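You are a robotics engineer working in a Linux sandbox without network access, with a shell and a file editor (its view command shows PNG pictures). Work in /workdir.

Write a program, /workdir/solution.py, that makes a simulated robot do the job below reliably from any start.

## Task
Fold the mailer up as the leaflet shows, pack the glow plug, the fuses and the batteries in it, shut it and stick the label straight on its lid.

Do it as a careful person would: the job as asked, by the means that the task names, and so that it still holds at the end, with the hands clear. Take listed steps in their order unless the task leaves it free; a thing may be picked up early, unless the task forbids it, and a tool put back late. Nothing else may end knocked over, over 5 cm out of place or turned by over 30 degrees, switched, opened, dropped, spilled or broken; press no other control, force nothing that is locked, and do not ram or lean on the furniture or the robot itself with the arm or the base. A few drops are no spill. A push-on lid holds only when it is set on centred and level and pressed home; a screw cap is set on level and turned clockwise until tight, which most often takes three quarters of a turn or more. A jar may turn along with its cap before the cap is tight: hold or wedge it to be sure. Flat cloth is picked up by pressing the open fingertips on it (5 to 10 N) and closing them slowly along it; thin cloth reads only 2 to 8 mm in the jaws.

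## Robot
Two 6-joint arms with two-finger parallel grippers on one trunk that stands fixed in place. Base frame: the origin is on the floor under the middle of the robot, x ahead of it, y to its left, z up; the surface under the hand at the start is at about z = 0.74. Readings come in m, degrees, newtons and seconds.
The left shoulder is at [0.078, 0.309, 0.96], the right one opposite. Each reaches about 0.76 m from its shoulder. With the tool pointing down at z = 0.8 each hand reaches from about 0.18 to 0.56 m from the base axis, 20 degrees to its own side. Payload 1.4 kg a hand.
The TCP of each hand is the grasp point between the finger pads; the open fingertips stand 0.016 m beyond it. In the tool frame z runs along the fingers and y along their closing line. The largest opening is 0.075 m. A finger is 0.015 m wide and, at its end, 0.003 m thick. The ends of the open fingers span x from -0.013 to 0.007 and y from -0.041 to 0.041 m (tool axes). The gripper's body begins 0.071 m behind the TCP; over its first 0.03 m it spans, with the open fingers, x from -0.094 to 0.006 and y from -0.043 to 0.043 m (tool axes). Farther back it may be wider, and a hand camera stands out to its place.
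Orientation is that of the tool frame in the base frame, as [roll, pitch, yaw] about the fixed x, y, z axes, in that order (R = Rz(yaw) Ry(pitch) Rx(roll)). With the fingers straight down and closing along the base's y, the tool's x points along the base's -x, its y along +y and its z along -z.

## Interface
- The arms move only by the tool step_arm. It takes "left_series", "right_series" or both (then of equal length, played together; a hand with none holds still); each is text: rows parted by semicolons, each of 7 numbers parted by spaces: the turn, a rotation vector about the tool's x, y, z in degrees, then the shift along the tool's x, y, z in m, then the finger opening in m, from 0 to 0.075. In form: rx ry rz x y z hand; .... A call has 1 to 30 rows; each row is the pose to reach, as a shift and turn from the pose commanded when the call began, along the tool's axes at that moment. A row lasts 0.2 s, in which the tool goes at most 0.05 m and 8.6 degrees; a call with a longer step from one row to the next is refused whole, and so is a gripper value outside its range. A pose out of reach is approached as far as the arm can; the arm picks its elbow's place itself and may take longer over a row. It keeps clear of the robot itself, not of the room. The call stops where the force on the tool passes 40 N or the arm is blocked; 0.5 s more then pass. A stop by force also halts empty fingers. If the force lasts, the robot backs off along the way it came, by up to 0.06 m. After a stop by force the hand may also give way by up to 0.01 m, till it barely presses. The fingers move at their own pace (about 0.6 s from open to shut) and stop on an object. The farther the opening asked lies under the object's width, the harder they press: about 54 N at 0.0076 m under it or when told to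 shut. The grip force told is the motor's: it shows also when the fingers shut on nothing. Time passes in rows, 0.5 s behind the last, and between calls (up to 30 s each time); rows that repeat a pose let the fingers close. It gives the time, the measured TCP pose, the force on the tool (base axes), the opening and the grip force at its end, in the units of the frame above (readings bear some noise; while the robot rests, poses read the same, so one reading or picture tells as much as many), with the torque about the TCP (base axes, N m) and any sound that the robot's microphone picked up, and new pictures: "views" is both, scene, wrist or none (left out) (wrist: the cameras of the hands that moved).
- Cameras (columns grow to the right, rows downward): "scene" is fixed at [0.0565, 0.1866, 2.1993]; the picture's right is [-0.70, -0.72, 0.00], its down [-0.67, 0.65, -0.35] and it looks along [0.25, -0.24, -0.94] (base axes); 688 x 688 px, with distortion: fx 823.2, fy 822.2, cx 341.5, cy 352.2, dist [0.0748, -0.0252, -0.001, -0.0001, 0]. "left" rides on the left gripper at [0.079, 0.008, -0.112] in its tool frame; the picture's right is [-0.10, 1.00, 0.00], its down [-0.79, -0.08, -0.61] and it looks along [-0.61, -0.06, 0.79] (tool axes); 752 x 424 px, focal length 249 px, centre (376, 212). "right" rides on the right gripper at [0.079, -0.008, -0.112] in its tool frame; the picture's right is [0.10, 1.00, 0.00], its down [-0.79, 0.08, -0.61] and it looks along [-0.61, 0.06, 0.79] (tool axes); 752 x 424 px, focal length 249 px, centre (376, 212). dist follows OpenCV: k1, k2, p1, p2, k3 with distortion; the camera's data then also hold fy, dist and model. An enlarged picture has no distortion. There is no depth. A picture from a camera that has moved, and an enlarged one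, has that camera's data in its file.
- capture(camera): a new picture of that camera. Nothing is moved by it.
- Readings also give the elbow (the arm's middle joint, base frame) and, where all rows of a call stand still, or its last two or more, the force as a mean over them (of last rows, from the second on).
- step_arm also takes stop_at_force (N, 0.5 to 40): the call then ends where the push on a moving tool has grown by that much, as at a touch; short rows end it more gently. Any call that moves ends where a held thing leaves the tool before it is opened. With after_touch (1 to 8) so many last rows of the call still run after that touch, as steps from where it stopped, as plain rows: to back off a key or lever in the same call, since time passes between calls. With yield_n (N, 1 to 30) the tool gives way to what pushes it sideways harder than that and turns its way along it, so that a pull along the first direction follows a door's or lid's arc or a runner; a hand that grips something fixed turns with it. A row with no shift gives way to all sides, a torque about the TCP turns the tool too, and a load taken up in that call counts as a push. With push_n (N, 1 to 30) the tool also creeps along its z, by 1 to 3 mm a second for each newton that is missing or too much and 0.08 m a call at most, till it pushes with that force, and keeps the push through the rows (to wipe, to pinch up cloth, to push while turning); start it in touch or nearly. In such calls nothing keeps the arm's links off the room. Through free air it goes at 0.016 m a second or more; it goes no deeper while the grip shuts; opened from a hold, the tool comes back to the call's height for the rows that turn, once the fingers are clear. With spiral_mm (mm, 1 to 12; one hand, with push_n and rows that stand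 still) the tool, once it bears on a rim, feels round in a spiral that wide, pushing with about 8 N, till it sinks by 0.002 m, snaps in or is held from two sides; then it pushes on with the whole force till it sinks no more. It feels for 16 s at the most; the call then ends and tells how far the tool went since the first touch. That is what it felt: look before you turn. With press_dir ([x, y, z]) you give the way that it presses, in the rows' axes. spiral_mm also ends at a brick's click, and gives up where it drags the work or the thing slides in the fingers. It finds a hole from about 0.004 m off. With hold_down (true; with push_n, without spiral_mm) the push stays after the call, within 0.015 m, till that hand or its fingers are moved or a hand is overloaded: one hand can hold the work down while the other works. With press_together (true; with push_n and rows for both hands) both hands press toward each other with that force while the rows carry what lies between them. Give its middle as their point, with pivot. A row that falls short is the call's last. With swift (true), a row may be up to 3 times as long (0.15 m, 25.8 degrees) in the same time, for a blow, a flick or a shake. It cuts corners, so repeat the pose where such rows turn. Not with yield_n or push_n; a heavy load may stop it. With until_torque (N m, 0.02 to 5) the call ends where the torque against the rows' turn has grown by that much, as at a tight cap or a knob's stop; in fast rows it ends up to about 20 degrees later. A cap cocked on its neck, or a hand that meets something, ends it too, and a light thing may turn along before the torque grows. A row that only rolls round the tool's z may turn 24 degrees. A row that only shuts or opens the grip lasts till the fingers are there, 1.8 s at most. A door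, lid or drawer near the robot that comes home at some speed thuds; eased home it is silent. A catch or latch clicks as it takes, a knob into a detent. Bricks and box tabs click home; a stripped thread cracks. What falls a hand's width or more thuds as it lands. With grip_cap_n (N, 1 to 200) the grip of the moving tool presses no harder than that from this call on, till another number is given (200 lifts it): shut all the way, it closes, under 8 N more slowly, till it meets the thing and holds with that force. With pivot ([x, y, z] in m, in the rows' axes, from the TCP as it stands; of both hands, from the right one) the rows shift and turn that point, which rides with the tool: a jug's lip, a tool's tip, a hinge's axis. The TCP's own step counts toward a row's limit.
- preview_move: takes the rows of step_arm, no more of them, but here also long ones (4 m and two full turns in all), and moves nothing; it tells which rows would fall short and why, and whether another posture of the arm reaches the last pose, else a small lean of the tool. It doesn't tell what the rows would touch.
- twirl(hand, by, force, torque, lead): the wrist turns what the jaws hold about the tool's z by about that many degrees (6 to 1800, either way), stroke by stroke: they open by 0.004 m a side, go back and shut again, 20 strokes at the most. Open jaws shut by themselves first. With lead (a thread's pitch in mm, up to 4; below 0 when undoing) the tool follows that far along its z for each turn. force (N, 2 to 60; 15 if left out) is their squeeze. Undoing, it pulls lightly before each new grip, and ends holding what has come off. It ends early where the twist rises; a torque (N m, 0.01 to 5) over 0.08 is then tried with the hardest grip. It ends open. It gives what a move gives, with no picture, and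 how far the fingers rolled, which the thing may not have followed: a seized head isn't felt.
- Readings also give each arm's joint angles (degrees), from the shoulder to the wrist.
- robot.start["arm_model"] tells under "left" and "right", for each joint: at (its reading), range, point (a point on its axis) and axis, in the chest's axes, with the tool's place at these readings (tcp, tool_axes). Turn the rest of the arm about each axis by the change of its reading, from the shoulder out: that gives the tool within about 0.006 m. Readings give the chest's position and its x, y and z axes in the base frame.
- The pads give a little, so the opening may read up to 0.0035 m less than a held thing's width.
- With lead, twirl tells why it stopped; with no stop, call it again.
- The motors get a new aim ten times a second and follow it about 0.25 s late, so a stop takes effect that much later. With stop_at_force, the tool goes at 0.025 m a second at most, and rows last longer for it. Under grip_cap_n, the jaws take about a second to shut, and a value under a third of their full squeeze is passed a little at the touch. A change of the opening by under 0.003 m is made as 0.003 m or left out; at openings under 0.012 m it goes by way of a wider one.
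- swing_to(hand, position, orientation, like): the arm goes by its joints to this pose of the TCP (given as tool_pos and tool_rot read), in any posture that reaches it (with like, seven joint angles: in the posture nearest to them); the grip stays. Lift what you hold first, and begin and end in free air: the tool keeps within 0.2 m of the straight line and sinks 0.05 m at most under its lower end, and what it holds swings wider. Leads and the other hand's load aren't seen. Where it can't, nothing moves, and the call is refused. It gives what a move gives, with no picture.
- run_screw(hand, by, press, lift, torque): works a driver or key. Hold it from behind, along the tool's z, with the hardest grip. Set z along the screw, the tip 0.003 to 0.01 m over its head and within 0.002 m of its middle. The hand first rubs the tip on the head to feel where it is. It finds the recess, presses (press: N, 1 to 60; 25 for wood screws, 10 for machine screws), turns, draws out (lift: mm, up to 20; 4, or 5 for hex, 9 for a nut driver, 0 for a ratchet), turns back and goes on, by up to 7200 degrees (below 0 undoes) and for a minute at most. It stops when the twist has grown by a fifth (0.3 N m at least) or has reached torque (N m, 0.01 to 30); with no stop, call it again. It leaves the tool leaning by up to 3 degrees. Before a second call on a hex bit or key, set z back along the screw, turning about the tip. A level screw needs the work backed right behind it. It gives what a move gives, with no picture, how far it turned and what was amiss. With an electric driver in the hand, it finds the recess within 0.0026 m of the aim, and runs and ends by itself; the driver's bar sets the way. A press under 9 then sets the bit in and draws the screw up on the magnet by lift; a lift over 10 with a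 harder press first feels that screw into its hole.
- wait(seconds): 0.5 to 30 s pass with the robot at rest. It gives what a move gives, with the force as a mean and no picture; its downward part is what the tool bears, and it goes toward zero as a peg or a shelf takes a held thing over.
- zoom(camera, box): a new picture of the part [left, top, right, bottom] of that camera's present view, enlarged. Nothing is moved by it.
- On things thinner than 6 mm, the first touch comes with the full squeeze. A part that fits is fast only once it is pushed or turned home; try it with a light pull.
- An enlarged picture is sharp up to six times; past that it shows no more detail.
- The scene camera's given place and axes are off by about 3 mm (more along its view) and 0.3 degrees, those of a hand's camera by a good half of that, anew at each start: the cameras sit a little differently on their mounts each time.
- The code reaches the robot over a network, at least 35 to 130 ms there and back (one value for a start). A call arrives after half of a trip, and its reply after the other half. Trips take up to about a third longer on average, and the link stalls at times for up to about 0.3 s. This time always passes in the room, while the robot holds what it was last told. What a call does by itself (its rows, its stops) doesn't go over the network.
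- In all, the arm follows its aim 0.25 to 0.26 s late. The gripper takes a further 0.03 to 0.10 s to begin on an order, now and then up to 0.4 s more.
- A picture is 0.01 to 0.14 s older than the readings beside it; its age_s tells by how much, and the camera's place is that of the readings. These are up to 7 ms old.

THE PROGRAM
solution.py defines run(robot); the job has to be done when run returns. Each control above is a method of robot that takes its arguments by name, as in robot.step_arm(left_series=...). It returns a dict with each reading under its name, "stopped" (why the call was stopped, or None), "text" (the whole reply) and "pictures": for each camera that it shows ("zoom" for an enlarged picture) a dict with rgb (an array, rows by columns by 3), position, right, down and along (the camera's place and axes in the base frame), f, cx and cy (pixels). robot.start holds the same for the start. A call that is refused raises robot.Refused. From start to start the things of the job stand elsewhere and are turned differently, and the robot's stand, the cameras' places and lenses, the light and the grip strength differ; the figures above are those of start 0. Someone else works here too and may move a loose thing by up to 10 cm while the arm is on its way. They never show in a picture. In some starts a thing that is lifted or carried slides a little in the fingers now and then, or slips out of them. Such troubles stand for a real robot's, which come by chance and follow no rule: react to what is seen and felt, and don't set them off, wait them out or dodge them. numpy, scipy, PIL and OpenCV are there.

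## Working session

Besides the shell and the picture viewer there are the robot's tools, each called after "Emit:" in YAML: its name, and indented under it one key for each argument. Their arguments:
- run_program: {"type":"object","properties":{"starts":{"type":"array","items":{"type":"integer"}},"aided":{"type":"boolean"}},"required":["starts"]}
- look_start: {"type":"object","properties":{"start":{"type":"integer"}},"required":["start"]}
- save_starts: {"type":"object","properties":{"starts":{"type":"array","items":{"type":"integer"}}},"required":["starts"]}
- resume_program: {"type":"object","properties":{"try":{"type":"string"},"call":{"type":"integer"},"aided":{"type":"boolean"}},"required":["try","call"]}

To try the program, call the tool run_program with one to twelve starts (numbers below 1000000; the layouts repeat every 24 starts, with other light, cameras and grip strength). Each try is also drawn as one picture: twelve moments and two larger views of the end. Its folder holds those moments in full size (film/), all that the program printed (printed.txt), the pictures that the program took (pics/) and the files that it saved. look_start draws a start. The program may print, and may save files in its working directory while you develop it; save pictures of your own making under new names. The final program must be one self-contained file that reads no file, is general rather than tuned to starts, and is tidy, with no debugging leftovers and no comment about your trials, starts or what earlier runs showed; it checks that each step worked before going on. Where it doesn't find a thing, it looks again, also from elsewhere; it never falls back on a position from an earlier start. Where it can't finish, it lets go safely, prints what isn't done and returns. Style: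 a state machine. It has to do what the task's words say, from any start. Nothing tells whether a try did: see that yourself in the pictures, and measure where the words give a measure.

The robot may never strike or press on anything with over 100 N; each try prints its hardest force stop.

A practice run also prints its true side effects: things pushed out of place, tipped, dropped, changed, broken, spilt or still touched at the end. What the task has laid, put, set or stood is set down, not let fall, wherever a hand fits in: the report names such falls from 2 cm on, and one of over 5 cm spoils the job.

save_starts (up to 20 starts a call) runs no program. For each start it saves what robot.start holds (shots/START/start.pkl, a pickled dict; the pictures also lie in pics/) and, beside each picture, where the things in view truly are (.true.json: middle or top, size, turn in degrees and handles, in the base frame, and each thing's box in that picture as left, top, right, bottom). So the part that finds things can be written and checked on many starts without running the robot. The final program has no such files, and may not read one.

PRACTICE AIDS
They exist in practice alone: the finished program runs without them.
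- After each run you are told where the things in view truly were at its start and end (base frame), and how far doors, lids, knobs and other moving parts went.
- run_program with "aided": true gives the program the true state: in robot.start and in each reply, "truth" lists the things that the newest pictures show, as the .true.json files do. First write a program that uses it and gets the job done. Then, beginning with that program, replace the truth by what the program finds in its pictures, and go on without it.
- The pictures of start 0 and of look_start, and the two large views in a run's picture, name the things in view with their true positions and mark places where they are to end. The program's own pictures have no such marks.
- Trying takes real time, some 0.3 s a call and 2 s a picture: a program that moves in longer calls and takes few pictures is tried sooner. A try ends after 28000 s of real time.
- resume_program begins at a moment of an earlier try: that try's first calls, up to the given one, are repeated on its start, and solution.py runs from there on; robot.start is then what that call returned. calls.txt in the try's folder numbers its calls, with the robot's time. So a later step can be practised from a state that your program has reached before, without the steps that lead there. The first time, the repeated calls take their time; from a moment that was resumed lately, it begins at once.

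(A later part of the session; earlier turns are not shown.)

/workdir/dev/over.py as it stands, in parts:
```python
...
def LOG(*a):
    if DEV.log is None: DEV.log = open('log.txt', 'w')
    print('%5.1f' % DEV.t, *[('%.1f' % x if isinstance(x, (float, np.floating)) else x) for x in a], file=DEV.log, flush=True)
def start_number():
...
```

```bash
cd /workdir && sed -i "s/    print('%5.1f' % DEV.t, \*\[/    __import__('builtins').print('%5.1f' % DEV.t, *[/" dev/over.py && cat src/00_geom.py src/10_arm.py src/20_model.py
```

```text
"""Folds a roll-end mailer, packs three cartons in it, shuts it and labels it.

Lengths are in millimetres, angles in degrees and forces in newtons; heights count from the table top.
The mailer's frame has its origin under the middle of the base, +y towards the lid and +x to the right.
A hand's pose is that of the middle of its fingertips, with the tool's axes.
"""
import re
from collections import Counter

import cv2
import numpy as np
from scipy.ndimage import map_coordinates
from scipy.spatial import cKDTree
from scipy.spatial.transform import Rotation

TABLE_Z = 740.0
UP = np.array([0.0, 0.0, 1.0])
HANDS = ('left', 'right')


class Trouble(Exception):
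    """A step did not go as it should."""


# ---------------------------------------------------------------- geometry

def sin(a):
    return np.sin(np.radians(a))


def cos(a):
    return np.cos(np.radians(a))


def wrap(a, period=360):
    return (a + period / 2) % period - period / 2


def unit(v):
    return np.asarray(v, float) / np.linalg.norm(v)


def heading(a):
    return np.array([cos(a), sin(a), 0.0])


def bearing(v):
    return np.degrees(np.arctan2(v[1], v[0]))


def turn(v):
    """Rotation matrix of a rotation vector."""
    return cv2.Rodrigues(np.radians(np.asarray(v, float)))[0]


def turn_of(R):
    return np.degrees(Rotation.from_matrix(R).as_rotvec())


def pose(p=(0, 0, 0), R=None):
    T = np.eye(4)
    T[:3, 3] = p
    if R is not None:
        T[:3, :3] = R
    return T


def flat_pose(x, y, yaw):
    return pose([x, y, 0], turn(UP * yaw))


def inv(T):
    return pose(-T[:3, :3].T @ T[:3, 3], T[:3, :3].T)


def apply(T, X):
    return np.asarray(X, float) @ T[:3, :3].T + T[:3, 3]


def shifted(T, v):
    return pose(T[:3, 3] + v, T[:3, :3])


def blend(A, B, t):
    return pose(A[:3, 3] + (B[:3, 3] - A[:3, 3]) * t, A[:3, :3] @ turn(turn_of(A[:3, :3].T @ B[:3, :3]) * t))


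def gap(A, B):
    """Distance and angle between two poses."""
    return np.linalg.norm(A[:3, 3] - B[:3, 3]), np.linalg.norm(turn_of(A[:3, :3].T @ B[:3, :3]))


def rigid(axes):
    u, _, v = np.linalg.svd(np.array(axes, float).T)
    return u @ v


def attitude(camera, *leans):
    """Fingers down and the camera at a bearing; then the hand's top leans, by (bearing, angle) in turn."""
    R = np.column_stack([heading(camera), heading(camera - 90), -UP])
    for towards, angle in leans:
        R = turn(heading(towards + 90) * angle) @ R
    return R


def rectangle(x0, x1, y0, y1):
    return np.array([(x0, y0), (x1, y0), (x1, y1), (x0, y1)], float)


def outside(outline, X):
    """How far points lie outside a convex, anticlockwise outline (negative: inside)."""
    edge = np.roll(outline, -1, 0) - outline
    normal = np.c_[edge[:, 1], -edge[:, 0]] / np.linalg.norm(edge, axis=1)[:, None]
    return (X[..., :2] @ normal.T - (outline * normal).sum(1)).max(-1)


def slope(f, x, h=0.05):
    """Jacobian by differences."""
    y = f(x)
    return np.array([(f(x + h * e) - y) / h for e in np.eye(len(x))]).T


# ---------------------------------------------------------------- arms

JOINTS = [0, 1, 3, 4, 5, 6]
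TIP = pose([1, 0, 16])                                            # the fingertips, seen from the TCP
SERVO_GIVE = np.degrees(1 / np.array([80, 80, 80, 13, 13, 10.0]))   # degrees per N m
GEAR_GIVE = np.array([0.08, 0.065, 0.065, 0.2, 0.2, 0.2])         # the part that the readings miss
FRICTION = np.array([0.45, 1.1, 0.85, 0.65, 0.65, 0.65])          # how far a joint trails its command
SAG = np.array([0, -0.14, -0.03, 0, 0, 0])
NO_FORCE = np.zeros(3)


def finger_points(opening=0.0):
    """Points on the two fingers, in the hand's frame."""
    points = []
    for z in np.arange(0, -72, -1.5):
        back = np.interp(z, [-71, -51, 0], [-96, -56, -6])
        thick = np.interp(z, [-76, -26, -16, 0], [25, 8, 6, 3])
        points += [(x, s * (opening / 2 + t), z) for x in np.linspace(back, 6, 5) for t in (0, thick) for s in (1, -1)]
    return np.array(points)


SHUT_FINGERS = finger_points()
HAND_POINTS = np.vstack([
    SHUT_FINGERS[::7],
    [(x, y, z) for x in np.linspace(-95, 5, 8) for y in np.linspace(-46, 46, 7) for z in (-87, -106)],      # body
    [(30 * cos(a) - 45, 30 * sin(a), -z) for a in range(0, 360, 45) for z in range(120, 241, 20)],         # motor
    [(x, y, z) for x in range(0, 101, 20) for y in (-22, 0, 22) for z in (-124, -150)]])                   # camera
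UPPER_POINTS = HAND_POINTS[HAND_POINTS[:, 2] < -30]
WRIST = np.array([-45, 0, -185])
WRIST_POINTS = np.array([(x, 32 * cos(a), 32 * sin(a)) for a in range(0, 360, 30) for x in (40, 56, 72, 88)])


def standing(R, x, y, z=0.0, opening=0.0):
    """The pose in which the lowest point of the fingers is at height z."""
    return pose([x, y, z - (finger_points(opening)[:20] @ R[2]).min()], R)


class Arm:
    """Kinematics of one arm, what it was last told, and where it truly is."""

    def __init__(self, name, start):
        model = start['arm_model'][name]
        chest = np.array(start['chest position']) * 1000 - UP * TABLE_Z
        self.name = name
        self.side = 1 if name == 'left' else -1
        self.zero = np.array(model['at'])[JOINTS]
        self.low, self.high = np.array(model['range'])[JOINTS].T
        self.points = np.array(model['point'])[JOINTS] * 1000 + chest
        self.axes = np.array([unit(a) for a in np.array(model['axis'])[JOINTS]])
        self.end = pose(np.array(model['tcp']) * 1000 + chest, rigid(model['tool_axes'])) @ TIP
        self.offset = np.zeros(6)       # true joint angles less their readings
        self.trim = np.zeros(6)         # added to the command to take out what is left of the friction
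        self.sense = np.zeros(6)        # the way each joint last moved
        self.force = NO_FORCE
        self.shape = HAND_POINTS        # with those of what it carries
        self.read(start)
        self.opening = self.width
        self.resign()

    def read(self, reply):
        R = Rotation.from_euler('xyz', reply[self.name + '_tool_rot'], degrees=True).as_matrix()
        self.reading = pose(np.array(reply[self.name + '_tool_pos']) * 1000 - UP * TABLE_Z, R) @ TIP
        self.angles = self.solve(self.reading, np.array(reply[self.name + '_joint angles'])[JOINTS])[0]
        self.width = reply[self.name + '_gripper_width'] * 1000
        self.felt = np.array(reply[self.name + '_contact_force'])

    def resign(self):
        """After a stop the robot holds the pose that it reads."""
        self.command, self.force, self.trim = self.reading, NO_FORCE, np.zeros(6)
        self.aim = self.angles + self.offset

    def forward(self, q, jacobian=False):
        T, points, axes = np.eye(4), [], []
        for point, axis, angle in zip(self.points, self.axes, q - self.zero):
            points.append(apply(T, point))
            axes.append(T[:3, :3] @ axis)
            R = turn(axis * angle)
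            T = T @ pose(point - R @ point, R)
        T = T @ self.end
        if not jacobian:
            return T
        return T, np.vstack([np.radians(np.cross(axes, T[:3, 3] - points).T), np.transpose(axes)])

    def solve(self, T, q):
        """Joint angles for a pose, from a guess, and by how much they miss it."""
        weight = np.array([1, 1, 1, 3, 3, 3.0])
        for _ in range(40):
            F, J = self.forward(q, True)
            error = np.r_[T[:3, 3] - F[:3, 3], turn_of(T[:3, :3] @ F[:3, :3].T)] * weight
            if np.abs(error).max() < 0.02:
                break
            J = J * weight[:, None]
            step = J.T @ np.linalg.solve(J @ J.T + 0.03 * np.eye(6), error)
            last, q = q, np.clip(q + step * min(1, 25 / np.abs(step).max()), self.low, self.high)
            if np.abs(q - last).max() < 1e-3:
                break
        return q, np.linalg.norm(error)

    def posture(self, T):
        """Joint angles for a pose anywhere, or None if it is out of reach."""
        swing = bearing(T[:3, 3] - self.points[0])
        roll = wrap(swing + 180 - bearing(T[:3, 0]))
        q, miss = self.solve(T, np.array([-self.side * swing, 45, 75, 50, 90, -self.side * np.clip(roll, -110, 110)]))
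        return q if miss < 1 and (q > self.low + 2).all() and (q < self.high - 2).all() else None

    def body(self, T, shape=None):
        """Points on the hand in a pose, and on the motor that stands out from its wrist, away from the shoulder."""
        wrist = apply(T, WRIST)
        across = heading(bearing(wrist - self.points[0]) + 90)
        out = unit(np.cross(T[:3, 2], across))
        motor = wrist + WRIST_POINTS @ [out, across, np.cross(out, across)]
        return np.vstack([apply(T, self.shape if shape is None else shape), motor])

    def torques(self, q, force):
        return np.degrees(self.forward(q, True)[1][:3].T @ force) / 1000

    def true_pose(self, offset=None):
        offset = self.offset if offset is None else offset
        return self.forward(self.angles + offset - GEAR_GIVE * self.torques(self.angles, self.force))

    def order(self, q, force):
        """The pose to command so that the joints come to q while the fingertips push with this force."""
        self.sense = np.clip(self.sense + (q - self.aim) / 0.05, -1, 1)
        self.trim = self.trim * np.exp(-np.abs(q - self.aim).max() / 20)
        self.aim, self.force = q, force
        lead = FRICTION * self.sense + SAG + self.trim + (SERVO_GIVE + GEAR_GIVE) * self.torques(q, force)
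        return self.forward(np.clip(q - self.offset + lead, self.low, self.high))


class Path:
    """Rows of one hand: joint angles, the force to push with and the opening."""

    def __init__(self, arm):
        self.arm, self.rows = arm, []
        self.q, self.force, self.opening = arm.aim, arm.force, arm.opening

    @property
    def pose(self):
        return self.arm.forward(self.q)

    def add(self, q, force):
        self.q, self.force = q, force
        self.rows.append((q, force, self.opening))

    def to(self, T, force=NO_FORCE, step=30, rows=1):
        """In a straight line."""
        A, before = self.pose, self.force
        distance, angle = gap(A, T)
        n = int(max(rows, np.ceil(distance / step), np.ceil(angle / 7)))
        for t in np.arange(1, n + 1) / n:
            q, miss = self.arm.solve(blend(A, T, t), self.q)
            if miss > 12:
                raise Trouble('the %s hand cannot reach its place' % self.arm.name)
            self.add(q, before + (force - before) * t)
        return self

    def by(self, v, **options):
        return self.to(shifted(self.pose, v), **options)

    def swing(self, T):
        """By the joints, through free air."""
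        start, goal = self.q, self.arm.posture(T)
        if goal is None:
            raise Trouble('the %s hand cannot reach its place' % self.arm.name)
        distance, angle = gap(self.pose, T)
        n = int(max(1, np.ceil(distance / 38), np.ceil(angle / 7), np.ceil(np.abs(goal - start).max() / 9)))
        for t in np.arange(1, n + 1) / n:
            self.add(start + (goal - start) * t, NO_FORCE)
        return self

    def grip(self, opening):
        self.opening = opening
        return self

    def dwell(self, rows=1):
        for _ in range(rows):
            self.add(self.q, self.force)
        return self


class Rig:
    """The robot: plays paths and takes pictures."""

    def __init__(self, robot):
        self.robot = robot
        self.arms = {name: Arm(name, robot.start) for name in HANDS}
        self.clicks = 0

    def take(self, reply):
        for arm in self.arms.values():
            if arm.name + '_tool_pos' in reply:
                arm.read(reply)
        self.clicks += str(reply.get('heard')).count('click')
        return reply

    def play(self, *paths, loaded=False, **options):
        """Plays the paths together. Raises Trouble if the robot stops on the way or, when loaded, loses its load."""
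        n = max(len(p.rows) for p in paths)
        arms = [p.dwell(n - len(p.rows)).arm for p in paths]
        rows = [[(p.arm.order(*p.rows[i][:2]), p.rows[i][2]) for p in paths] for i in range(n)]
        while rows:
            rows = self.short_steps(arms, rows)
            chunk = rows[:30]
            series = {arm.name + '_series': '; '.join(self.row_text(arm, *row[k]) for row in chunk)
                      for k, arm in enumerate(arms)}
            stopped = self.take(self.robot.step_arm(**series, **options))['stopped']
            if stopped and 'left the tool' in stopped and not loaded:
                rows = rows[int(re.search(r'\d+', stopped).group()):] or rows[-1:]
                for arm in arms:
                    arm.command = arm.reading
                continue
            for arm, (T, opening) in zip(arms, chunk[-1]):
                arm.command, arm.opening = T, opening
            if stopped:
                for arm in arms:
                    arm.resign()
                raise Trouble(stopped)
            rows = rows[30:]

    @staticmethod
    def short_steps(arms, rows):
        """The same rows, with more between those that lie too far apart."""
        steps, last = [], [arm.command for arm in arms]
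        for row in rows:
            parts = max(int(max(d / 44, a / 8)) + 1 for d, a in map(gap, last, [T for T, _ in row]))
            for t in np.arange(1, parts + 1) / parts:
                steps.append([(blend(A, B, t), opening) for A, (B, opening) in zip(last, row)])
            last = [T for T, _ in row]
        return steps

    @staticmethod
    def row_text(arm, T, opening):
        D = TIP @ inv(arm.command) @ T @ inv(TIP)
        return ' '.join('%.5f' % v for v in np.r_[turn_of(D[:3, :3]), D[:3, 3] / 1000, opening / 1000])

    def swing_to(self, arm, T):
        """Moves a hand to a pose by the robot's own means, which also tells what it is commanded to."""
        tool = T @ inv(TIP)
        self.take(self.robot.swing_to(
            hand=arm.name, position=((tool[:3, 3] + UP * TABLE_Z) / 1000).tolist(),
            orientation=Rotation.from_matrix(tool[:3, :3]).as_euler('xyz', degrees=True).tolist(),
            like=np.insert(arm.posture(T), 2, 0).tolist()))
        arm.resign()
        arm.command = T

    def settle(self, arm, T, within=1.5, tries=3):
        """Brings a free hand that is near a pose onto it."""
        for _ in range(tries):
            if gap(arm.true_pose(), T)[0] <= within:
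                break
            goal = arm.solve(T, arm.aim)[0]
            lag = arm.aim - (arm.angles + arm.offset)
            arm.trim = np.clip(arm.trim + 0.8 * lag, -1.5, 1.5)
            path = Path(arm)
            path.add(goal, NO_FORCE)
            self.play(path)

    def wait(self, seconds):
        self.take(self.robot.wait(seconds=seconds))

    def picture(self, camera):
        return Picture(self.take(self.robot.capture(camera=camera))['pictures'][camera], camera)


# ---------------------------------------------------------------- the mailer's shape

HALF = 1.4      # half the thickness of the card


def quarter(x, y, r, first):
    return [(x + r * cos(a), y + r * sin(a)) for a in first + np.linspace(0, 90, 5)]


def cut_pattern():
    """For each panel: its parent, a point on its crease, the way away from the crease, and its outline."""
    flap = [(-77.7, 224.3), (77.7, 224.3)] + quarter(55.7, 255, 22, 0) + quarter(-55.7, 255, 22, 90)
    ear = [(90, 60), (138.5, 60), (142.5, 64), (142.5, 97), (118, 111), (90, 113)]
    wing = [(82, 117), (95, 120.3), (105, 127.3), (115, 139), (131.5, 163.5), (131.5, 201), (82, 218)]
    inner = [(158, -54), (214.7, -51), (214.7, 51), (158, 54)]
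    panels = {'base': (None, (0, 0), (0, 1), rectangle(-93.2, 93.2, -56.6, 56.6)),
              'front': ('base', (0, -56.6), (0, -1), rectangle(-90, 90, -114.8, -56.6)),
              'back': ('base', (0, 56.6), (0, 1), rectangle(-90, 90, 56.6, 114.8)),
              'lid': ('back', (0, 114.8), (0, 1), rectangle(-82, 82, 114.8, 224.3)),
              'flap': ('lid', (0, 224.3), (0, 1), flap)}
    for s, side in ((1, 'right '), (-1, 'left ')):
        def mirrored(outline, t=1):
            return (np.array(outline) * (s, t))[::s * t]
        panels[side + 'front ear'] = ('front', (s * 90, 0), (s, 0), mirrored(ear, -1))
        panels[side + 'back ear'] = ('back', (s * 90, 0), (s, 0), mirrored(ear))
        panels[side + 'outer'] = ('base', (s * 93.2, 0), (s, 0), mirrored(rectangle(93.2, 151.2, -58.2, 58.2)))
        panels[side + 'top'] = (side + 'outer', (s * 151.2, 0), (s, 0), mirrored(rectangle(151.2, 158, -55, 55)))
        panels[side + 'inner'] = (side + 'top', (s * 158, 0), (s, 0), mirrored(inner))
        panels[side + 'wing'] = ('lid', (s * 82, 0), (s, 0), mirrored(wing))
    return ({n: p[0] for n, p in panels.items()}, {n: np.r_[p[1], 0.0] for n, p in panels.items()},
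            {n: np.r_[p[2], 0.0] for n, p in panels.items()}, {n: np.array(p[3], float) for n, p in panels.items()})


PARENT, CREASE, AWAY, OUTLINE = cut_pattern()
PANELS = list(PARENT)
SLOTS = [rectangle(x - 2.2, x + 2.2, y - 12, y + 12) for x in (-86.2, 86.2) for y in (-30, 30)]


def panel_frames(angles):
    """Where each panel's flat coordinates lie in the mailer's frame at these crease angles."""
    frames = {'base': pose(UP * HALF)}
    for name in PANELS[1:]:
        away = AWAY[name]
        R = turn(np.array([away[1], -away[0], 0]) * angles[name])
        frames[name] = frames[PARENT[name]] @ pose(CREASE[name] - R @ CREASE[name], R)
    return frames


def edge_samples(spacing=4):
    """Points along all cut edges and creases: panel number, place, tangent, outward normal, is a crease."""
    samples = []
    loops = [(name, OUTLINE[name], 1) for name in PANELS] + [('base', slot, -1) for slot in SLOTS]
    for name, outline, sign in loops:
        joined = [other for other in PANELS if PARENT[other] == name or PARENT[name] == other]
        for a, b in zip(outline, np.roll(outline, -1, 0)):
            along = unit(b - a)
            out = sign * np.array([along[1], -along[0]])
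            n = max(1, int(np.linalg.norm(b - a) / spacing))
            for p in a + np.outer((np.arange(n) + 0.5) / n, b - a):
                notch = name == 'front' and abs(p[0]) < 12 and p[1] < -114
                tab = name.endswith('inner') and abs(p[0]) > 214 and 18 < abs(p[1]) < 42
                beyond = [other for other in joined if outside(OUTLINE[other], p + out / 2) < 0]
                if not notch and beyond in ([], [PARENT[name]]):
                    samples.append([PANELS.index(name), *(p + out * 3 * tab), 0, *along, 0, *out, 0, len(beyond)])
    samples = np.array(samples)
    return samples[:, 0].astype(int), samples[:, 1:4], samples[:, 4:7], samples[:, 7:10], samples[:, 10] > 0


EDGE_PANEL, EDGE_POINT, EDGE_TANGENT, EDGE_OUT, EDGE_IS_CREASE = edge_samples()


def card_met(frames, eye, X, skip=None):
    """For rays from the eye through points X: how far along (1 at X) each first meets card, and which panel."""
    depth, which = np.full(len(X), np.inf), np.full(len(X), -1)
    for i, name in enumerate(PANELS):
        back = inv(frames[name])
        origin = apply(back, eye)
        rays = apply(back, X) - origin
        t = (np.sign(origin[2]) * HALF - origin[2]) / np.where(abs(rays[:, 2]) < 1e-9, 1e-9, rays[:, 2])
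        spot = origin + t[:, None] * rays
        met = (t > 0) & (t < depth) & (outside(OUTLINE[name], spot) < 0)
        if name == 'base':
            met &= outside(SLOTS[-1], abs(spot)) > 0
        if skip is not None:
            met &= skip != i
        depth[met], which[met] = t[met], i
    return depth, which



def card_distance(angles, X):
    """How near points in the mailer's frame come to the card."""
    nearest = np.inf
    for name, F in panel_frames(angles).items():
        Y = apply(inv(F), X)
        Y = Y[abs(Y[:, 2]) < 40]
        nearest = min(nearest, np.hypot(np.maximum(outside(OUTLINE[name], Y), 0), Y[:, 2]).min(initial=40))
    return nearest
```

```bash
cd /workdir && cat src/38_moves.py
```

```text
# ---------------------------------------------------------------- where fingers meet the card

CARD = 2 * HALF
WALL = 61       # the height of a double wall
ELASTIC = 16    # a crease bent by less than this springs back all the way
WALLS = ('front', 'back')
SIDES = {1: 'right', -1: 'left'}
KEPT = 0.55     # the share of a deep bend that stays
LIFTED = 6      # from this angle on, fingers get under a panel's edge
UPRIGHT = 64    # a wall, an ear or a wing that stays at this angle is folded


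def on_edge(panel, angles, x, R, overlap):
    """Shut fingers that bear on a panel's free edge from outside and reach past it by the overlap."""
    F, away = panel_frames(angles)[panel], AWAY[panel]
    edge = away * (OUTLINE[panel] @ away[:2]).max() + abs(np.cross(away, UP)) * x
    along, normal = F[:3, :3] @ away, F[:3, 2]
    inward = -R[:, 1] * np.sign(R[:, 1] @ away)
    face = unit(np.cross(np.cross(away, UP), inward))
    face = unit(face * -np.sign(face @ R[:, 2]) + 0.17 * inward)
    tip = apply(F, edge - UP * HALF) - overlap * (face if face @ normal > 0 else along)
    return pose(tip - 3 * inward, R)


def on_face(panel, angles, spot, R):
    """Shut fingers that bear on a panel's outer face, with their tips behind a spot on it."""
    F = panel_frames(angles)[panel]
    points = SHUT_FINGERS @ R.T @ F[:3, :3] + [*spot, 0]
    depth = points[outside(OUTLINE[panel], points) < 0, 2].max() + HALF
    return pose(apply(F, [*spot, -depth]), R)


class Bend:
    """The way of a hand that bends a crease.

    place(angles) gives the hand's pose. panel is the one that it pushes: across, and inward to its crease.
    give tells how far other creases yield meanwhile.
    """

    def __init__(self, angles, crease, panel, place, push, inward=0.0, give=None):
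        self.rest, self.crease, self.panel, self.place = dict(angles), crease, panel, place
        self.push, self.inward, self.give = push, inward, give or {}
        self.start = angles[crease]
        self.shift, self.outward, self.easing = np.zeros(3), 0.0, (45, 75)

    def load(self, angle):
        return np.clip((angle - self.start) / ELASTIC, 0, 1)

    def angles(self, angle):
        given = {name: self.rest[name] + give * self.load(angle) for name, give in self.give.items()}
        return {**self.rest, **given, self.crease: angle}

    def pose(self, angle):
        return shifted(self.place(self.angles(angle)), self.shift)

    def opening(self, angle):
        return 0

    def directions(self, angle):
        """Along the pushed panel, away from its crease, and across it."""
        F = panel_frames(self.angles(angle))[self.panel]
        return F[:3, :3] @ AWAY[self.panel], F[:3, 2]

    def aside(self, angle):
        """The level direction in which the fingers come off the card."""
        along, across = self.directions(angle)
        upright_crease = self.panel.endswith(('ear', 'wing'))
        return unit(-across * [1, 1, 0]) if upright_crease else AWAY[self.panel]

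    def force(self, angle):
        along, across = self.directions(angle)
        return across * self.push * self.load(angle) + along * (self.outward - np.interp(angle, self.easing, [self.inward, 0]))

    def left_at(self, angle):
        """The angle that the crease keeps after it was bent to this one."""
        return max(self.start, KEPT * angle - np.interp(angle, [20, 130], [8, 0]))

    def outcome(self, angle):
        """The angles that all creases concerned keep."""
        given = {name: self.rest[name] + max(0, give - ELASTIC) for name, give in self.give.items()}
        return {**given, self.crease: self.left_at(angle)}


def room_under(panel, angles, R):
    """How far fingers can reach past a panel's edge before they meet the table."""
    return max(0, on_edge(panel, angles, 0, R, 0)[2, 3] - standing(R, 0, 0)[2, 3])


def edge_bend(angles, crease, panel, x, R, overlap, push, inward, give=None):
    """A bend by a free edge, with as much of the overlap as there is room for."""
    overlap = min(overlap, room_under(panel, angles, R) / -R[2, 2])
    return Bend(angles, crease, panel, lambda bent: on_edge(panel, bent, x, R, overlap), push, inward, give)


def leaning(forward, outward, sign):
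    """With the lid away from the robot: a hand that leans back from the lid, and out to the side of that sign."""
    return attitude(-90, (-90, forward), (90 - 90 * sign, outward))


def ear_bend(angles, ear):
    sign = AWAY[ear][0]

    def place(bent):
        angle = bent[ear]
        if 'front' in ear:
            R = leaning(np.interp(angle, [0, 150], [5, 25]), np.interp(angle, [0, 150], [20, 10]), sign)
            return on_face(ear, bent, (sign * 128, -84), R)
        R = leaning(np.interp(angle, [15, 85, 150], [0, 38, 45]), np.interp(angle, [70, 150], [45, 12]), sign)
        return on_face(ear, bent, (sign * 125, 80), R)

    return Bend(angles, ear, ear, place, 1.8)


def wing_bend(angles, wing):
    sign = AWAY[wing][0]

    def place(bent):
        angle = bent[wing]
        bent['lid'] += 3 * cos(angle) * min(1, (angle - angles[wing]) / ELASTIC)
        return on_face(wing, bent, (sign * 116, 174), leaning(np.interp(angle, [15, 85, 155], [0, 35, 48]), 50, sign))

    return Bend(angles, wing, wing, place, 1.0)


def on_base(sign):
    return standing(leaning(32, 12, sign), sign * 35, -2, CARD)


def on_wall(sign):
    return standing(leaning(28, 35, sign), sign * 89, -12, WALL)


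def on_front(angles, camera, x, lean):
    """Fingers astride the front wall."""
    R = attitude(camera, (camera, lean), (-90, 90 - min(angles['front'], 90)))
    return pose(apply(panel_frames(angles)['front'], [x * cos(camera), -88, 0]), R)


def on_corner(angles, sign, lean, opening, panel):
    """Fingers astride the flap's crease, with the front one on the flap or the back one on the lid."""
    R = attitude(90 - 90 * sign, (90 - 90 * sign, 18), (-90, lean))
    way = 1 if panel == 'flap' else -1
    spot = apply(panel_frames(angles)[panel], (sign * 15, 224.3 + 30 * way, -HALF))
    return pose(spot + R[:, 1] * np.sign(R[1, 1]) * way * opening / 2 - R[:, 2] * 2, R)


def on_flap(angles, sign):
    """Fingers that take the flap by its faces."""
    R = attitude(90 - 90 * sign, (90 - 90 * sign, 20), (-90, angles['back'] + angles['lid'] + angles['flap'] - 90))
    return pose(apply(panel_frames(angles)['flap'], (sign * 25, 236, 0)), R)


def between(stages, step=12):
    """Rows of numbers that lead from each stage to the next, without the first."""
    stages = np.array(stages, float)
    return [a + t * (b - a) for a, b in zip(stages, stages[1:])
            for t in np.linspace(0, 1, int(abs(b - a).max() / step) + 2)[1:]]


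def on_ears(angles, sign, reach=35):
    """Open fingers whose slanting edges lie across the ears at one side, this far out: their pose and opening."""
    frames, side = panel_frames(angles), SIDES[sign]
    x, y = sign * (90 + reach), np.interp(reach, [28, 52.5], [111, 97])
    front, back = apply(frames[side + ' front ear'], (x, -y, 0)), apply(frames[side + ' back ear'], (x, y, 0))
    R = attitude(90 + 90 * sign, (90 - 90 * sign, 50))
    return pose((front + back) / 2 + R @ [14, 0, 8], R), back[1] - front[1] - 9


class Roll(Bend):
    """Raises a side wall and rolls its inner wall down: first with shut fingers, then between the two.

    Its angle is the outer wall's up to 90, and goes on with the turn of the inner wall.
    """

    def __init__(self, angles, side):
        super().__init__(angles, side + ' outer', side + ' inner', None, 1.7, 1.0)
        self.top, self.sign = side + ' top', AWAY[self.panel][0]
        self.creases = self.crease, self.top, self.panel
        self.room = min(12, (room_under(self.panel, angles, leaning(28, 37, self.sign)) - 4) / cos(40))

    def angles(self, angle):
        turned = max(self.rest[self.top] + self.rest[self.panel] + 15 * self.load(angle), angle - 90)
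        top = min(turned * 0.65, 85)
        return {**self.rest, self.crease: min(angle, 90), self.top: top, self.panel: turned - top}

    def grasp(self, angle):
        """The hand's pose and opening."""
        lean = np.interp(angle, [90, 180, 240], [30, 13, -7])
        R = leaning(31, lean, self.sign)
        outward = R[:, 1] * np.sign(R[0, 1]) * self.sign
        upper = on_edge(self.panel, self.angles(angle), 0, R, np.interp(angle, [45, 90], [self.room, 12]))
        upper = shifted(upper, -outward * np.interp(angle, [150, 225], [0, 3]))
        wall = 93.2 + HALF + np.interp(angle, [135, 190, 245], [30, 16, 4])
        opening = 72 if angle < 135 else np.clip((wall - self.sign * upper[0, 3]) / cos(lean), 14, 72)
        return shifted(upper, outward * opening / 2), opening

    def pose(self, angle):
        return self.grasp(angle)[0]

    def opening(self, angle):
        return self.grasp(angle)[1]

    def force(self, angle):
        wall = -AWAY[self.panel] * np.interp(angle, [200, 270], [0, 2])
        return super().force(angle) * np.interp(angle, [120, 160, 225, 260], [1, 2, 2, 0]) + wall

    def outcome(self, angle):
        return dict(zip(self.creases, (90, 88, 92)))


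# ---------------------------------------------------------------- the order of the folds

class Move:
    """A bend up to a goal, by the right hand (sign 1) or the left one (-1), and where the other hand holds the mailer.

    keys are poses that the hands pass, each with its hand's sign.
    """

    def __init__(self, sign, bend, goal, held, holding='press'):
        self.sign, self.bend, self.goal, self.held, self.holding = sign, bend, goal, held, holding
        self.name = 'bending the %s to %d degrees' % (bend.crease, goal)
        poses = [bend.pose(angle) for angle in np.linspace(bend.start, goal, 4)]
        beside = shifted(poses[0], bend.aside(bend.start) * (12 + bend.opening(bend.start) / 2))
        self.keys = [(sign, T) for T in poses + [beside, shifted(beside, UP * 80)]] + [(-sign, held), (-sign, raised(held, 85))]


def raised(T, height):
    return shifted(T, UP * max(0, height - T[2, 3]))


def wall_move(angles, side):
    """The next move that stands the back and the front wall up, with the lid to the left (side 1) or the right (-1)."""
    x, camera = -35 * side, 90 + 90 * side
    if angles['back'] < 30 and angles['flap'] < LIFTED:
        bend = edge_bend(angles, 'flap', 'flap', x, attitude(camera, (90, 1)), 0, 6, 14)
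        return Move(-side, bend, 42, standing(attitude(camera, (-90, 28)), x, 165, CARD))
    lean, y = (35, 35) if angles['back'] < 30 else (10, 13)
    by_the_back = standing(attitude(camera, (90, lean)), x, y, CARD)
    if angles['front'] < LIFTED:
        return Move(side, edge_bend(angles, 'front', 'front', x, attitude(camera, (-90, 1)), 0, 6.5, 14), 40, by_the_back)
    if angles['back'] < 60 and angles['front'] < 45:
        bend = edge_bend(angles, 'back', 'flap', 1.5 * x, attitude(camera, (90, 35)), 22, 1.3, 0.7, {'lid': 12, 'flap': 4})
        return Move(-side, bend, 131, standing(attitude(camera, (-90, 50)), 0, -46, CARD))
    if angles['front'] < 55:
        return Move(side, edge_bend(angles, 'front', 'front', x, attitude(camera, (-90, 45)), 16, 5, 2), 142, by_the_back)
    return None


def rolled(angles, sign):
    return sum(angles[SIDES[sign] + part] for part in (' outer', ' top', ' inner')) > 255


def ear_move(angles):
    """The next move that folds an ear in, with the lid away from the robot."""
    for sign, side in SIDES.items():
        for ear in (side + ' back ear', side + ' front ear'):
            if angles[ear] < UPRIGHT and angles[side + ' outer'] < 25:
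                return Move(sign, ear_bend(angles, ear), 150, on_wall(-sign) if rolled(angles, -sign) else on_base(-sign))
    return None


def side_move(angles):
    """The next move that raises a side and rolls it into a double wall."""
    for sign, side in SIDES.items():
        if rolled(angles, sign):
            continue
        outer, top, inner = (side + part for part in (' outer', ' top', ' inner'))
        room = room_under(inner, angles, leaning(0, 0, sign))
        held = on_wall(-sign) if rolled(angles, -sign) else on_base(-sign)
        if room < 4:
            bend = edge_bend(angles, outer, inner, 0, leaning(0, 1, sign), 0, 2.5, 13, {top: 30, inner: 16})
            bend.easing = (2, 25)
            return Move(sign, bend, 17, held)
        if room < 55 and angles[outer] < 45:
            bend = edge_bend(angles, outer, inner, 0, leaning(0, 25, sign), min(room - 2, 14), 1.7, 2, {top: 12, inner: 16})
            return Move(sign, bend, 70, held)
        if rolled(angles, -sign):
            return Move(sign, Roll(angles, side), 250, held)
        return Move(sign, Roll(angles, side), 250, on_ears(angles, -sign)[0], 'clamp')
    return None


def wing_move(angles):
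    """The next move that folds a wing of the lid, while the other hand pinches the front wall."""
    for sign, side in SIDES.items():
        if angles[side + ' wing'] < UPRIGHT:
            return Move(sign, wing_bend(angles, side + ' wing'), 168, on_front(angles, 90 + 90 * sign, 40, 25), 'pinch')
    return None


def rehearse(angles, next_move):
    """All moves that follow from these angles, and the angles in the end."""
    moves = []
    while move := next_move(angles):
        moves.append(move)
        angles = {**angles, **move.bend.outcome(move.goal)}
    return moves, angles
```

```bash
cd /workdir && cat src/40_skills.py
```

```text
# ---------------------------------------------------------------- skills

HOLD = 24       # the force with which a hand holds the mailer down


def shelf_distance(X):
    """How near points come to the shelf that the robot's arms stand on."""
    return np.max([X[:, 0] - 155, abs(X[:, 1]) - 425, X[:, 2] - 170], 0).min()


class Worker:
    """The movements that the job is made of. Poses are given in the mailer's frame."""

    def __init__(self, robot):
        self.rig = Rig(robot)
        self.left, self.right = self.rig.arms['left'], self.rig.arms['right']
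        self.hand = {1: self.right, -1: self.left}
        self.mailer = Tracker(self.rig)
        self.angles = self.mailer.angles
        self.cartons, self.label = goods(), Label()
        self.things = self.cartons + [self.label]

    def at(self, T):
        return self.mailer.M @ T

    def way(self, v):
        return self.mailer.M[:3, :3] @ v

    def where(self, arm):
        return inv(self.mailer.M) @ arm.true_pose()

    @staticmethod
    def up(arm, height):
        """The path on which a hand eases off and rises to a height."""
        path = Path(arm).by(NO_FORCE, rows=1 + int(np.linalg.norm(arm.force) > 8))
        rise = height - path.pose[2, 3]
        return path.by(UP * rise) if rise > 3 else path

    def room(self, X, but=None):
        """How near points come to the robot's own shelf or the things on the table."""
        things = [thing.distance(X).min() for thing in self.things if thing.T is not None and thing is not but]
        return min([shelf_distance(X)] + things)

    def clearance(self, arm, poses, shape=None, but=None):
        """How near a hand in these poses comes to the mailer or to anything else."""
        X = np.vstack([arm.body(T, shape) for T in poses])
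        return min(self.room(X, but), card_distance(self.angles, apply(inv(self.mailer.M), X)))

    def route(self, arm, T, height=80):
        """A path that rises to a height and goes on to a pose of the base frame, by a detour where it must."""
        start = self.up(arm, height).pose
        enough = min(22, self.clearance(arm, [start, T]) - 3)
        detours = [np.zeros(3), UP * 70, self.way([0, -110, 0]), np.array([-70, 0, 30]), np.array([-110, 0, 90])]
        ways = [(shifted(start, a), shifted(T, b)) for a in detours for b in detours]
        paths = []
        for A, B in sorted(ways, key=lambda w: gap(start, w[0])[0] + gap(*w)[0] + gap(w[1], T)[0]):
            path = self.up(arm, height).grip(0)
            first = len(path.rows) - 1
            if all(max(gap(start, step)) <= 1 or arm.posture(step) is not None for step in (A, B, T)):
                for step in (A, B, T):
                    if max(gap(path.pose, step)) > 1.5:
                        path.swing(step)
                paths.append((self.clearance(arm, [arm.forward(row[0]) for row in path.rows[first:]]), path))
                if paths[-1][0] >= enough:
                    break
        if not paths:
            raise Trouble('the %s hand cannot reach its place' % arm.name)
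        return max(paths, key=lambda entry: entry[0])[1]

    def park(self, arm):
        """The path to a place at the hand's own side, from which its camera overlooks the table."""
        return self.route(arm, pose([290, 290 * arm.side, 190], attitude(130 * arm.side, (150 * arm.side, 12))))

    def look(self):
        """Checks the mailer's place and creases with the hands' cameras, and seeks it if it is elsewhere."""
        pictures = [self.rig.picture(name) for name in HANDS]
        if self.mailer.observe(*pictures):
            return
        known = self.mailer.x[Tracker.PLACE].copy()
        for picture in pictures + [self.rig.picture('scene')]:
            self.mailer.place(*self.mailer.search(picture, known, 120, 60), 8, 3)
            if self.mailer.observe(*pictures):
                return
        self.mailer.place(*known)
        raise Trouble('the mailer is not to be seen')

    def approach(self, height, *goals, **options):
        """Takes hands to this height above their places and looks; again if the mailer has been moved."""
        for _ in range(3):
            before = self.mailer.M
            self.rig.play(*[self.route(arm, self.at(raised(T, height)), max(height, 80)) for arm, T in goals], **options)
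            self.look()
            if max(gap(before, self.mailer.M)) < 15:
                return
        raise Trouble('the mailer does not lie still')

    def hold(self, arm, T, force, against=NO_FORCE):
        """A hand comes down on the card and presses."""
        T = self.at(T)
        against = self.way(against)
        self.rig.play(Path(arm).grip(0).to(shifted(T, UP * 10), rows=3).to(T, -UP * 3).to(T, (against - UP * force) / 2))
        if abs(arm.true_pose()[2, 3] - T[2, 3]) > 14:
            raise Trouble('the %s hand did not come down on the card' % arm.name)
        excess = np.clip(arm.felt[2] - force / 2, -4, 10)
        self.rig.play(Path(arm).to(T, against - UP * (force - excess), rows=2))
        REP('hold', arm)

    def pinch(self, arm, T, depth=45, force=30):
        """Takes a panel between the fingers."""
        self.rig.play(Path(arm).grip(30).to(self.at(shifted(T, -T[:3, 2] * depth)), rows=2).to(self.at(T), step=15))
        self.rig.settle(arm, self.at(T), 2.5)
        self.rig.play(Path(arm).grip(0).dwell(3), grip_cap_n=force)
        REP('pinched', arm)
        if arm.width < 1:
            raise Trouble('the fingers missed the card')

    def unpinch(self, arm):
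        path = Path(arm).to(arm.true_pose(), rows=2).grip(30).dwell(3)
        self.rig.play(path.by(-path.pose[:3, 2] * 55), grip_cap_n=200)

    def clamp(self, arm, sign):
        """Draws the ears at one side together, which stands the front and the back wall upright."""
        bias = 0
        for _ in range(5):
            walls = np.array([self.angles[name] for name in WALLS])
            reach = next((r for r in range(35, 45) if on_ears(self.angles, sign, r)[1] < 75), 45)
            path = Path(arm)
            for t in np.r_[0, 0, np.linspace(0, 1, 9)]:
                T, opening = on_ears({**self.angles, **dict(zip(WALLS, walls + t * (94 - walls)))}, sign, reach)
                above = not path.rows
                path.grip(min(opening, 75)).to(self.at(shifted(T, [0, bias, 10 * above])), -UP * min(14, 1.5 * len(path.rows)), rows=1 + 2 * above)
            self.rig.play(path.dwell())
            REP('clamped', arm)
            self.mailer.expect({name: 88 for name in WALLS}, UNSURE)
            self.look()
            front, back = (self.angles[name] for name in WALLS)
            if min(front, back) > 85:
                return
            bias += np.clip(0.25 * (front - back), -2.5, 2.5)
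            self.rig.play(self.up(arm, 80))
            self.mailer.expect({name: min(self.angles[name], 76) for name in WALLS}, 6)
            self.look()
        raise Trouble('the front and the back wall do not come upright')

    def withdraw(self, height, *arms):
        self.rig.play(*[self.up(arm, height) for arm in arms])
        self.look()

    def touch(self, move):
        """One hand holds the mailer, and the other comes against the card where the bend begins."""
        arm, holder, bend = self.hand[move.sign], self.hand[-move.sign], move.bend
        touch, aside = bend.pose(bend.start), bend.aside(bend.start)
        beside = shifted(touch, aside * 12)
        above = shifted(beside, -touch[:3, 2] * 55)
        if move.holding == 'pinch':
            self.rig.play(self.route(arm, self.at(pose([move.sign * 170, 0, 170], leaning(0, 45, move.sign)))))
            self.approach(90, (holder, move.held))
            self.pinch(holder, move.held)
            self.rig.play(Path(holder).to(holder.true_pose(), -UP * 14, rows=2))
            self.approach(80, (arm, above))
        elif move.holding == 'clamp':
            self.approach(90, (holder, move.held), (arm, above))
            self.clamp(holder, -move.sign)
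        else:
            self.approach(80, (holder, move.held), (arm, above))
            self.hold(holder, move.held, min(HOLD, 10 * bend.push + bend.inward), aside * min(6, 2 + bend.inward))
        self.mailer.expect({name: self.angles[name] for name in bend.outcome(bend.start)}, 6)
        self.mailer.expect({bend.crease: bend.start}, UNSURE)
        height = touch[2, 3] - standing(touch[:3, :3], 0, 0)[2, 3]
        down = -UP * np.interp(height, [0, 3], [3.5 if bend.inward > 3 else 1, 0])
        path = Path(arm).grip(bend.opening(bend.start)).to(self.at(above)).to(self.at(blend(above, beside, 0.75))).to(self.at(beside), down, rows=2)
        self.rig.play(path.to(self.at(touch), down - self.way(aside) * bend.inward, rows=3).dwell())
        error = self.where(arm)[:3, 3] - touch[:3, 3]
        LOG('touch', bend.crease, error, 'F', self.mailer.M[:3, :3].T @ arm.felt)
        if bend.inward > 3:
            bend.shift = np.clip(error, -6, 6)

    def follow(self, arm, bend, start, goal):
        path = Path(arm)
        for angle in np.linspace(start, goal, int((goal - start) / 11) + 2)[1:]:
            path.grip(bend.opening(angle)).to(self.at(bend.pose(angle)), self.way(bend.force(angle)), 10 if bend.inward > 3 else 30)
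        return path

    def stroke(self, arm, bend, goal):
        """Bends a crease towards the goal, harder while the fingers lag behind, and tells the angle reached."""
        angles = np.arange(bend.start, goal + 30)
        places = np.array([bend.pose(angle)[:3, 3] for angle in angles])
        marks = [bend.start] + [mark for mark in (60, 100, 125) if bend.start + 20 < mark < goal - 12] + [goal] * 4
        for start, mark in zip(marks, marks[1:]):
            self.rig.play(self.follow(arm, bend, start, mark))
            here = self.where(arm)[:3, 3]
            misses = np.linalg.norm(places - here, axis=1)
            reached = angles[misses.argmin()]
            REP('   stroke %.0f/%.0f off %.0f push %.1f out %.1f' % (reached, mark, misses.min(), bend.push, bend.outward), arm)
            if misses.min() > 20 or reached > goal - 2 - bend.inward / 2:
                break
            along, across = bend.directions(reached)
            bend.push += np.clip(0.2 * (bend.pose(mark)[:3, 3] - here) @ across, -1, 2)
            if reached > 50:
                bend.outward += np.clip(0.2 * (places[misses.argmin()] - here) @ along, -1, 1.5)
        return reached

    def release(self, arm, bend, angle):
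        """The fingers go back with the card until it stays, and get clear of it."""
        path, rest = Path(arm), bend.left_at(angle)
        for step in np.linspace(angle, rest, int((angle - rest) / 15) + 2)[1:]:
            path.to(self.at(shifted(bend.pose(step), bend.aside(step) * 12 * (bend.inward > 3))))
        self.mailer.expect(bend.outcome(angle), 6)
        self.rig.play(path.by(self.way(bend.aside(rest)) * 12).by(-path.pose[:3, 2] * 55))

    def fold(self, move):
        """Bends a crease past the angle at which it is to stay, lets it set, and looks at it."""
        arm, holder = self.hand[move.sign], self.hand[-move.sign]
        self.touch(move)
        reached = self.stroke(arm, move.bend, move.goal)
        if move.goal > 60:
            self.rig.wait(3)
            REP('   dwell', arm)
        self.release(arm, move.bend, reached)
        if move.holding == 'pinch':
            self.withdraw(90, arm)
            self.unpinch(holder)
        else:
            self.withdraw(90, arm, holder)

    def roll(self, move):
        """Raises a side and rolls it in. Tells whether the double wall came shut."""
        arm, holder, roll = self.hand[move.sign], self.hand[-move.sign], move.bend
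        self.touch(move)
        self.rig.play(self.follow(arm, roll, roll.start, move.goal))
        REP('rolled', arm)
        shut = any(self.squeeze(arm, roll.sign) for _ in range(3))
        if shut:
            self.rig.play(Path(arm).to(arm.true_pose(), -UP * 5).dwell().by(-UP * 2, force=-UP * 21, rows=4).dwell(), grip_cap_n=9)
            REP('slid', arm)
        self.rig.play(Path(arm).to(arm.true_pose(), rows=2).grip(arm.width + 22).dwell(2))
        self.rig.play(self.up(arm, 80 if shut else 110), grip_cap_n=200)
        REP('up', arm)
        if shut:
            self.mailer.know({**roll.outcome(move.goal), **{SIDES[roll.sign] + ear: 90 for ear in (' front ear', ' back ear')}}, 3)
        else:
            self.mailer.expect(dict.fromkeys(roll.creases, 50), UNSURE)
        self.withdraw(80, holder)
        return shut

    def squeeze(self, arm, sign):
        """Shuts a double wall. The hand rocks outward meanwhile, which lifts the tabs over the base."""
        here = arm.true_pose()[:3, 3]
        inward, outward, upright = (pose(here, self.way(leaning(31, lean, sign))) for lean in (-7, 4, 0))
        self.rig.play(Path(arm).to(inward).grip(0).dwell(2).to(outward, rows=3).dwell().to(upright).dwell(), grip_cap_n=25)
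        REP('squeezed', arm)
        if arm.width < 11:
            return True
        self.rig.play(Path(arm).grip(arm.width + 7).to(inward))
        return False

    def seat(self, arm, sign, y):
        """Presses a double wall down by its top, which drives its tabs home."""
        T = standing(leaning(28, 0, sign), sign * 88.5, y, WALL + 1)
        self.approach(85, (arm, T))
        self.hold(arm, T, 18)
        self.rig.play(Path(arm).dwell(3))
        self.withdraw(85, arm)

    def crease_flap(self, arm, holder, sign):
        """Takes the flap between the fingers and turns it over as far as the wrist allows."""
        def grasp(lid, flap):
            return self.at(on_flap({**self.angles, 'lid': lid, 'flap': flap}, sign))

        def through(*stages):
            path = Path(arm)
            for lid, flap in between(stages):
                path.to(grasp(lid, flap))
            return path

        T = on_flap(self.angles, sign)
        self.approach(80, (arm, shifted(T, -T[:3, 2] * 55)), (holder, on_wall(-sign)))
        self.hold(holder, on_wall(-sign), 20)
        start = self.angles['lid'], self.angles['flap']
        self.pinch(arm, on_flap(self.angles, sign), 52)
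        far = next(flap for flap in range(104, 60, -2) if arm.solve(grasp(-14, flap + 4), arm.aim)[1] < 1)
        self.rig.play(through(start, (-14, far)).dwell(2))
        REP('turned %d' % far, arm)
        self.rig.wait(2)
        self.rig.play(through((-14, far), (0, KEPT * far)))
        self.unpinch(arm)
        self.mailer.expect({'flap': KEPT * far, 'lid': 0}, UNSURE)
        self.withdraw(90, holder)

    def astride(self, arm, sign, panel, *stages):
        """The path through stages of lid angle, flap angle, the hand's lean, its opening and its downward push."""
        path = Path(arm)
        for lid, flap, lean, opening, push in between(stages):
            T = on_corner({**self.angles, 'lid': lid, 'flap': flap}, sign, lean, opening, panel)
            path.grip(opening).to(self.at(T), -UP * push)
        return path

    def tuck(self, arm, sign):
        """Pinches the corner of lid and flap, and brings it down so that the flap goes in behind the front wall."""
        self.approach(0, (arm, shifted(on_corner(self.angles, sign, 10, 46, 'flap'), UP * 30)))
        lid, flap = self.angles['lid'], self.angles['flap']
        T = self.at(on_corner(self.angles, sign, 10, 46, 'flap'))
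        self.rig.play(Path(arm).grip(46).to(shifted(T, UP * 15), rows=3))
        self.rig.settle(arm, shifted(T, UP * 15), 2)
        self.rig.play(Path(arm).to(T, -UP, rows=2))
        REP('landed', arm)
        self.rig.play(self.astride(arm, sign, 'flap', (lid, flap, 10, 46, 1), (max(lid, 5), flap + 15, 10, 46, 5), (max(lid, 8), 95, 8, 46, 5),
                                   (max(lid, 14), 118, 3, 44, 5), (max(lid, 24), 120, 0, 36, 5), (max(lid, 30), 132, 5, 26, 3), (45, 132, 20, 26, 2.5),
                                   (72, 130, 45, 26, 2)), grip_cap_n=15)
        REP('over', arm)
        self.rig.play(self.astride(arm, sign, 'lid', (72, 130, 45, 26, 2), (76, 100, 18, 36, 3), (80, 95, 15, 56, 4), (91, 90, 15, 56, 14)).dwell(3), grip_cap_n=200)
        self.rig.play(self.up(arm, 140))
        self.mailer.expect({'lid': 88, 'flap': 90}, UNSURE)
        self.look()

    def carry_plan(self, goal):
        """The hand, and its grip on the front wall, that can take the mailer farthest towards the goal."""
        plans = []
        for arm in self.rig.arms.values():
            for camera in (0, 180):
                R = attitude(camera, (camera, 15), (-90, 90 - min(self.angles['front'], 90)))
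                T = pose(apply(panel_frames(self.angles)['front'], [18 * cos(camera), -85, 0]), R)
                reached = [arm.posture(blend(self.mailer.M, goal, t) @ shifted(T, UP * z)) is not None
                           for t, z in [(0, 60)] + [(t, 0) for t in np.linspace(0, 1, 10)]]
                share = ((reached + [False]).index(False) - 2) / 9
                plans.append((share - 1e-4 * np.linalg.norm(self.at(T)[:3, 3] - arm.points[0]), share, arm, T))
        return max(plans, key=lambda plan: plan[0])[1:]

    def carry(self, goal):
        """Pinches the front wall and slides the mailer towards a goal."""
        share, arm, T = self.carry_plan(goal)
        if share <= 0:
            raise Trouble('the front wall is out of reach')
        other = self.left if arm is self.right else self.right
        self.rig.play(self.park(other))
        self.approach(90, (arm, T))
        self.pinch(arm, T, force=20)
        T, start, path = self.where(arm), self.mailer.M, Path(arm)
        for t in np.linspace(0, share, 12)[1:]:
            path.to(blend(start, goal, t) @ T)
        self.rig.play(path.dwell())
        M = arm.true_pose() @ inv(T)
        self.mailer.place(*M[:2, 3], bearing(M[:3, 0]))
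        REP('carried', arm)
        path = Path(arm).grip(30).dwell(3)
        self.rig.play(path.by(-path.pose[:3, 2] * 70), grip_cap_n=200)
        self.mailer.expect({'front': self.angles['front']}, 4)
        self.look()

    def pushing(self, arm, track, leans, but=None):
        """The poses in which shut fingers follow a track of points with the most room; None if it is out of reach."""
        home, found = bearing(arm.points[0] - track[0]), []
        for lean in leans:
            for camera in (0, 60, -60):
                R = attitude(home + camera, (home, lean))
                poses = [standing(R, *point) for point in track]
                keys = [raised(poses[0], 80), *poses[::3], poses[-1], raised(poses[-1], 80)]
                if all(arm.posture(T) is not None for T in keys):
                    room = self.room(np.vstack([arm.body(T) for T in keys]), but)
                    found.append((min(room, self.clearance(arm, keys[:2], UPPER_POINTS)), poses))
                    if found[-1][0] > 14:
                        return poses
        return max(found, key=lambda entry: entry[0])[1] if found else None

    def press_along(self, tracks, force):
        """Hands that wait above the first poses of their tracks come down and slide what lies under them."""
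        self.rig.play(*[Path(arm).to(shifted(track[0], UP * 14), rows=3) for arm, track in tracks])
        paths = []
        for arm, track in tracks:
            self.rig.settle(arm, shifted(track[0], UP * 14), 3)
        for arm, track in tracks:
            paths.append(Path(arm).to(track[0], -UP * force, rows=3).dwell())
            for A, B in zip(track, track[1:]):
                paths[-1].to(B, force * (unit(B[:3, 3] - A[:3, 3] + 1e-6) / 2 - UP), step=60)
        self.rig.play(*[path.dwell() for path in paths])
        REP('slid', *[arm for arm, _ in tracks])

    def slide(self, course, contacts, leans):
        """Slides the mailer along a course of poses, with fingertips on these points of it."""
        tracks = [(arm, self.pushing(arm, [apply(M, point) for M in course], leans)) for arm, point in contacts]
        if any(track is None for _, track in tracks):
            raise Trouble('the mailer is out of reach')
        self.rig.play(*[self.route(arm, raised(track[0], 85)) for arm, track in tracks])
        self.look()
        if max(gap(course[0], self.mailer.M)) > 20:
            return
        self.press_along(tracks, 7)
        lag = np.mean([arm.true_pose()[:2, 3] - track[-1][:2, 3] for arm, track in tracks], 0)
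        self.mailer.place(*course[-1][:2, 3] + lag, bearing(course[-1][:3, 0]), 12, 6)
        self.withdraw(100, *[arm for arm, _ in tracks])
```

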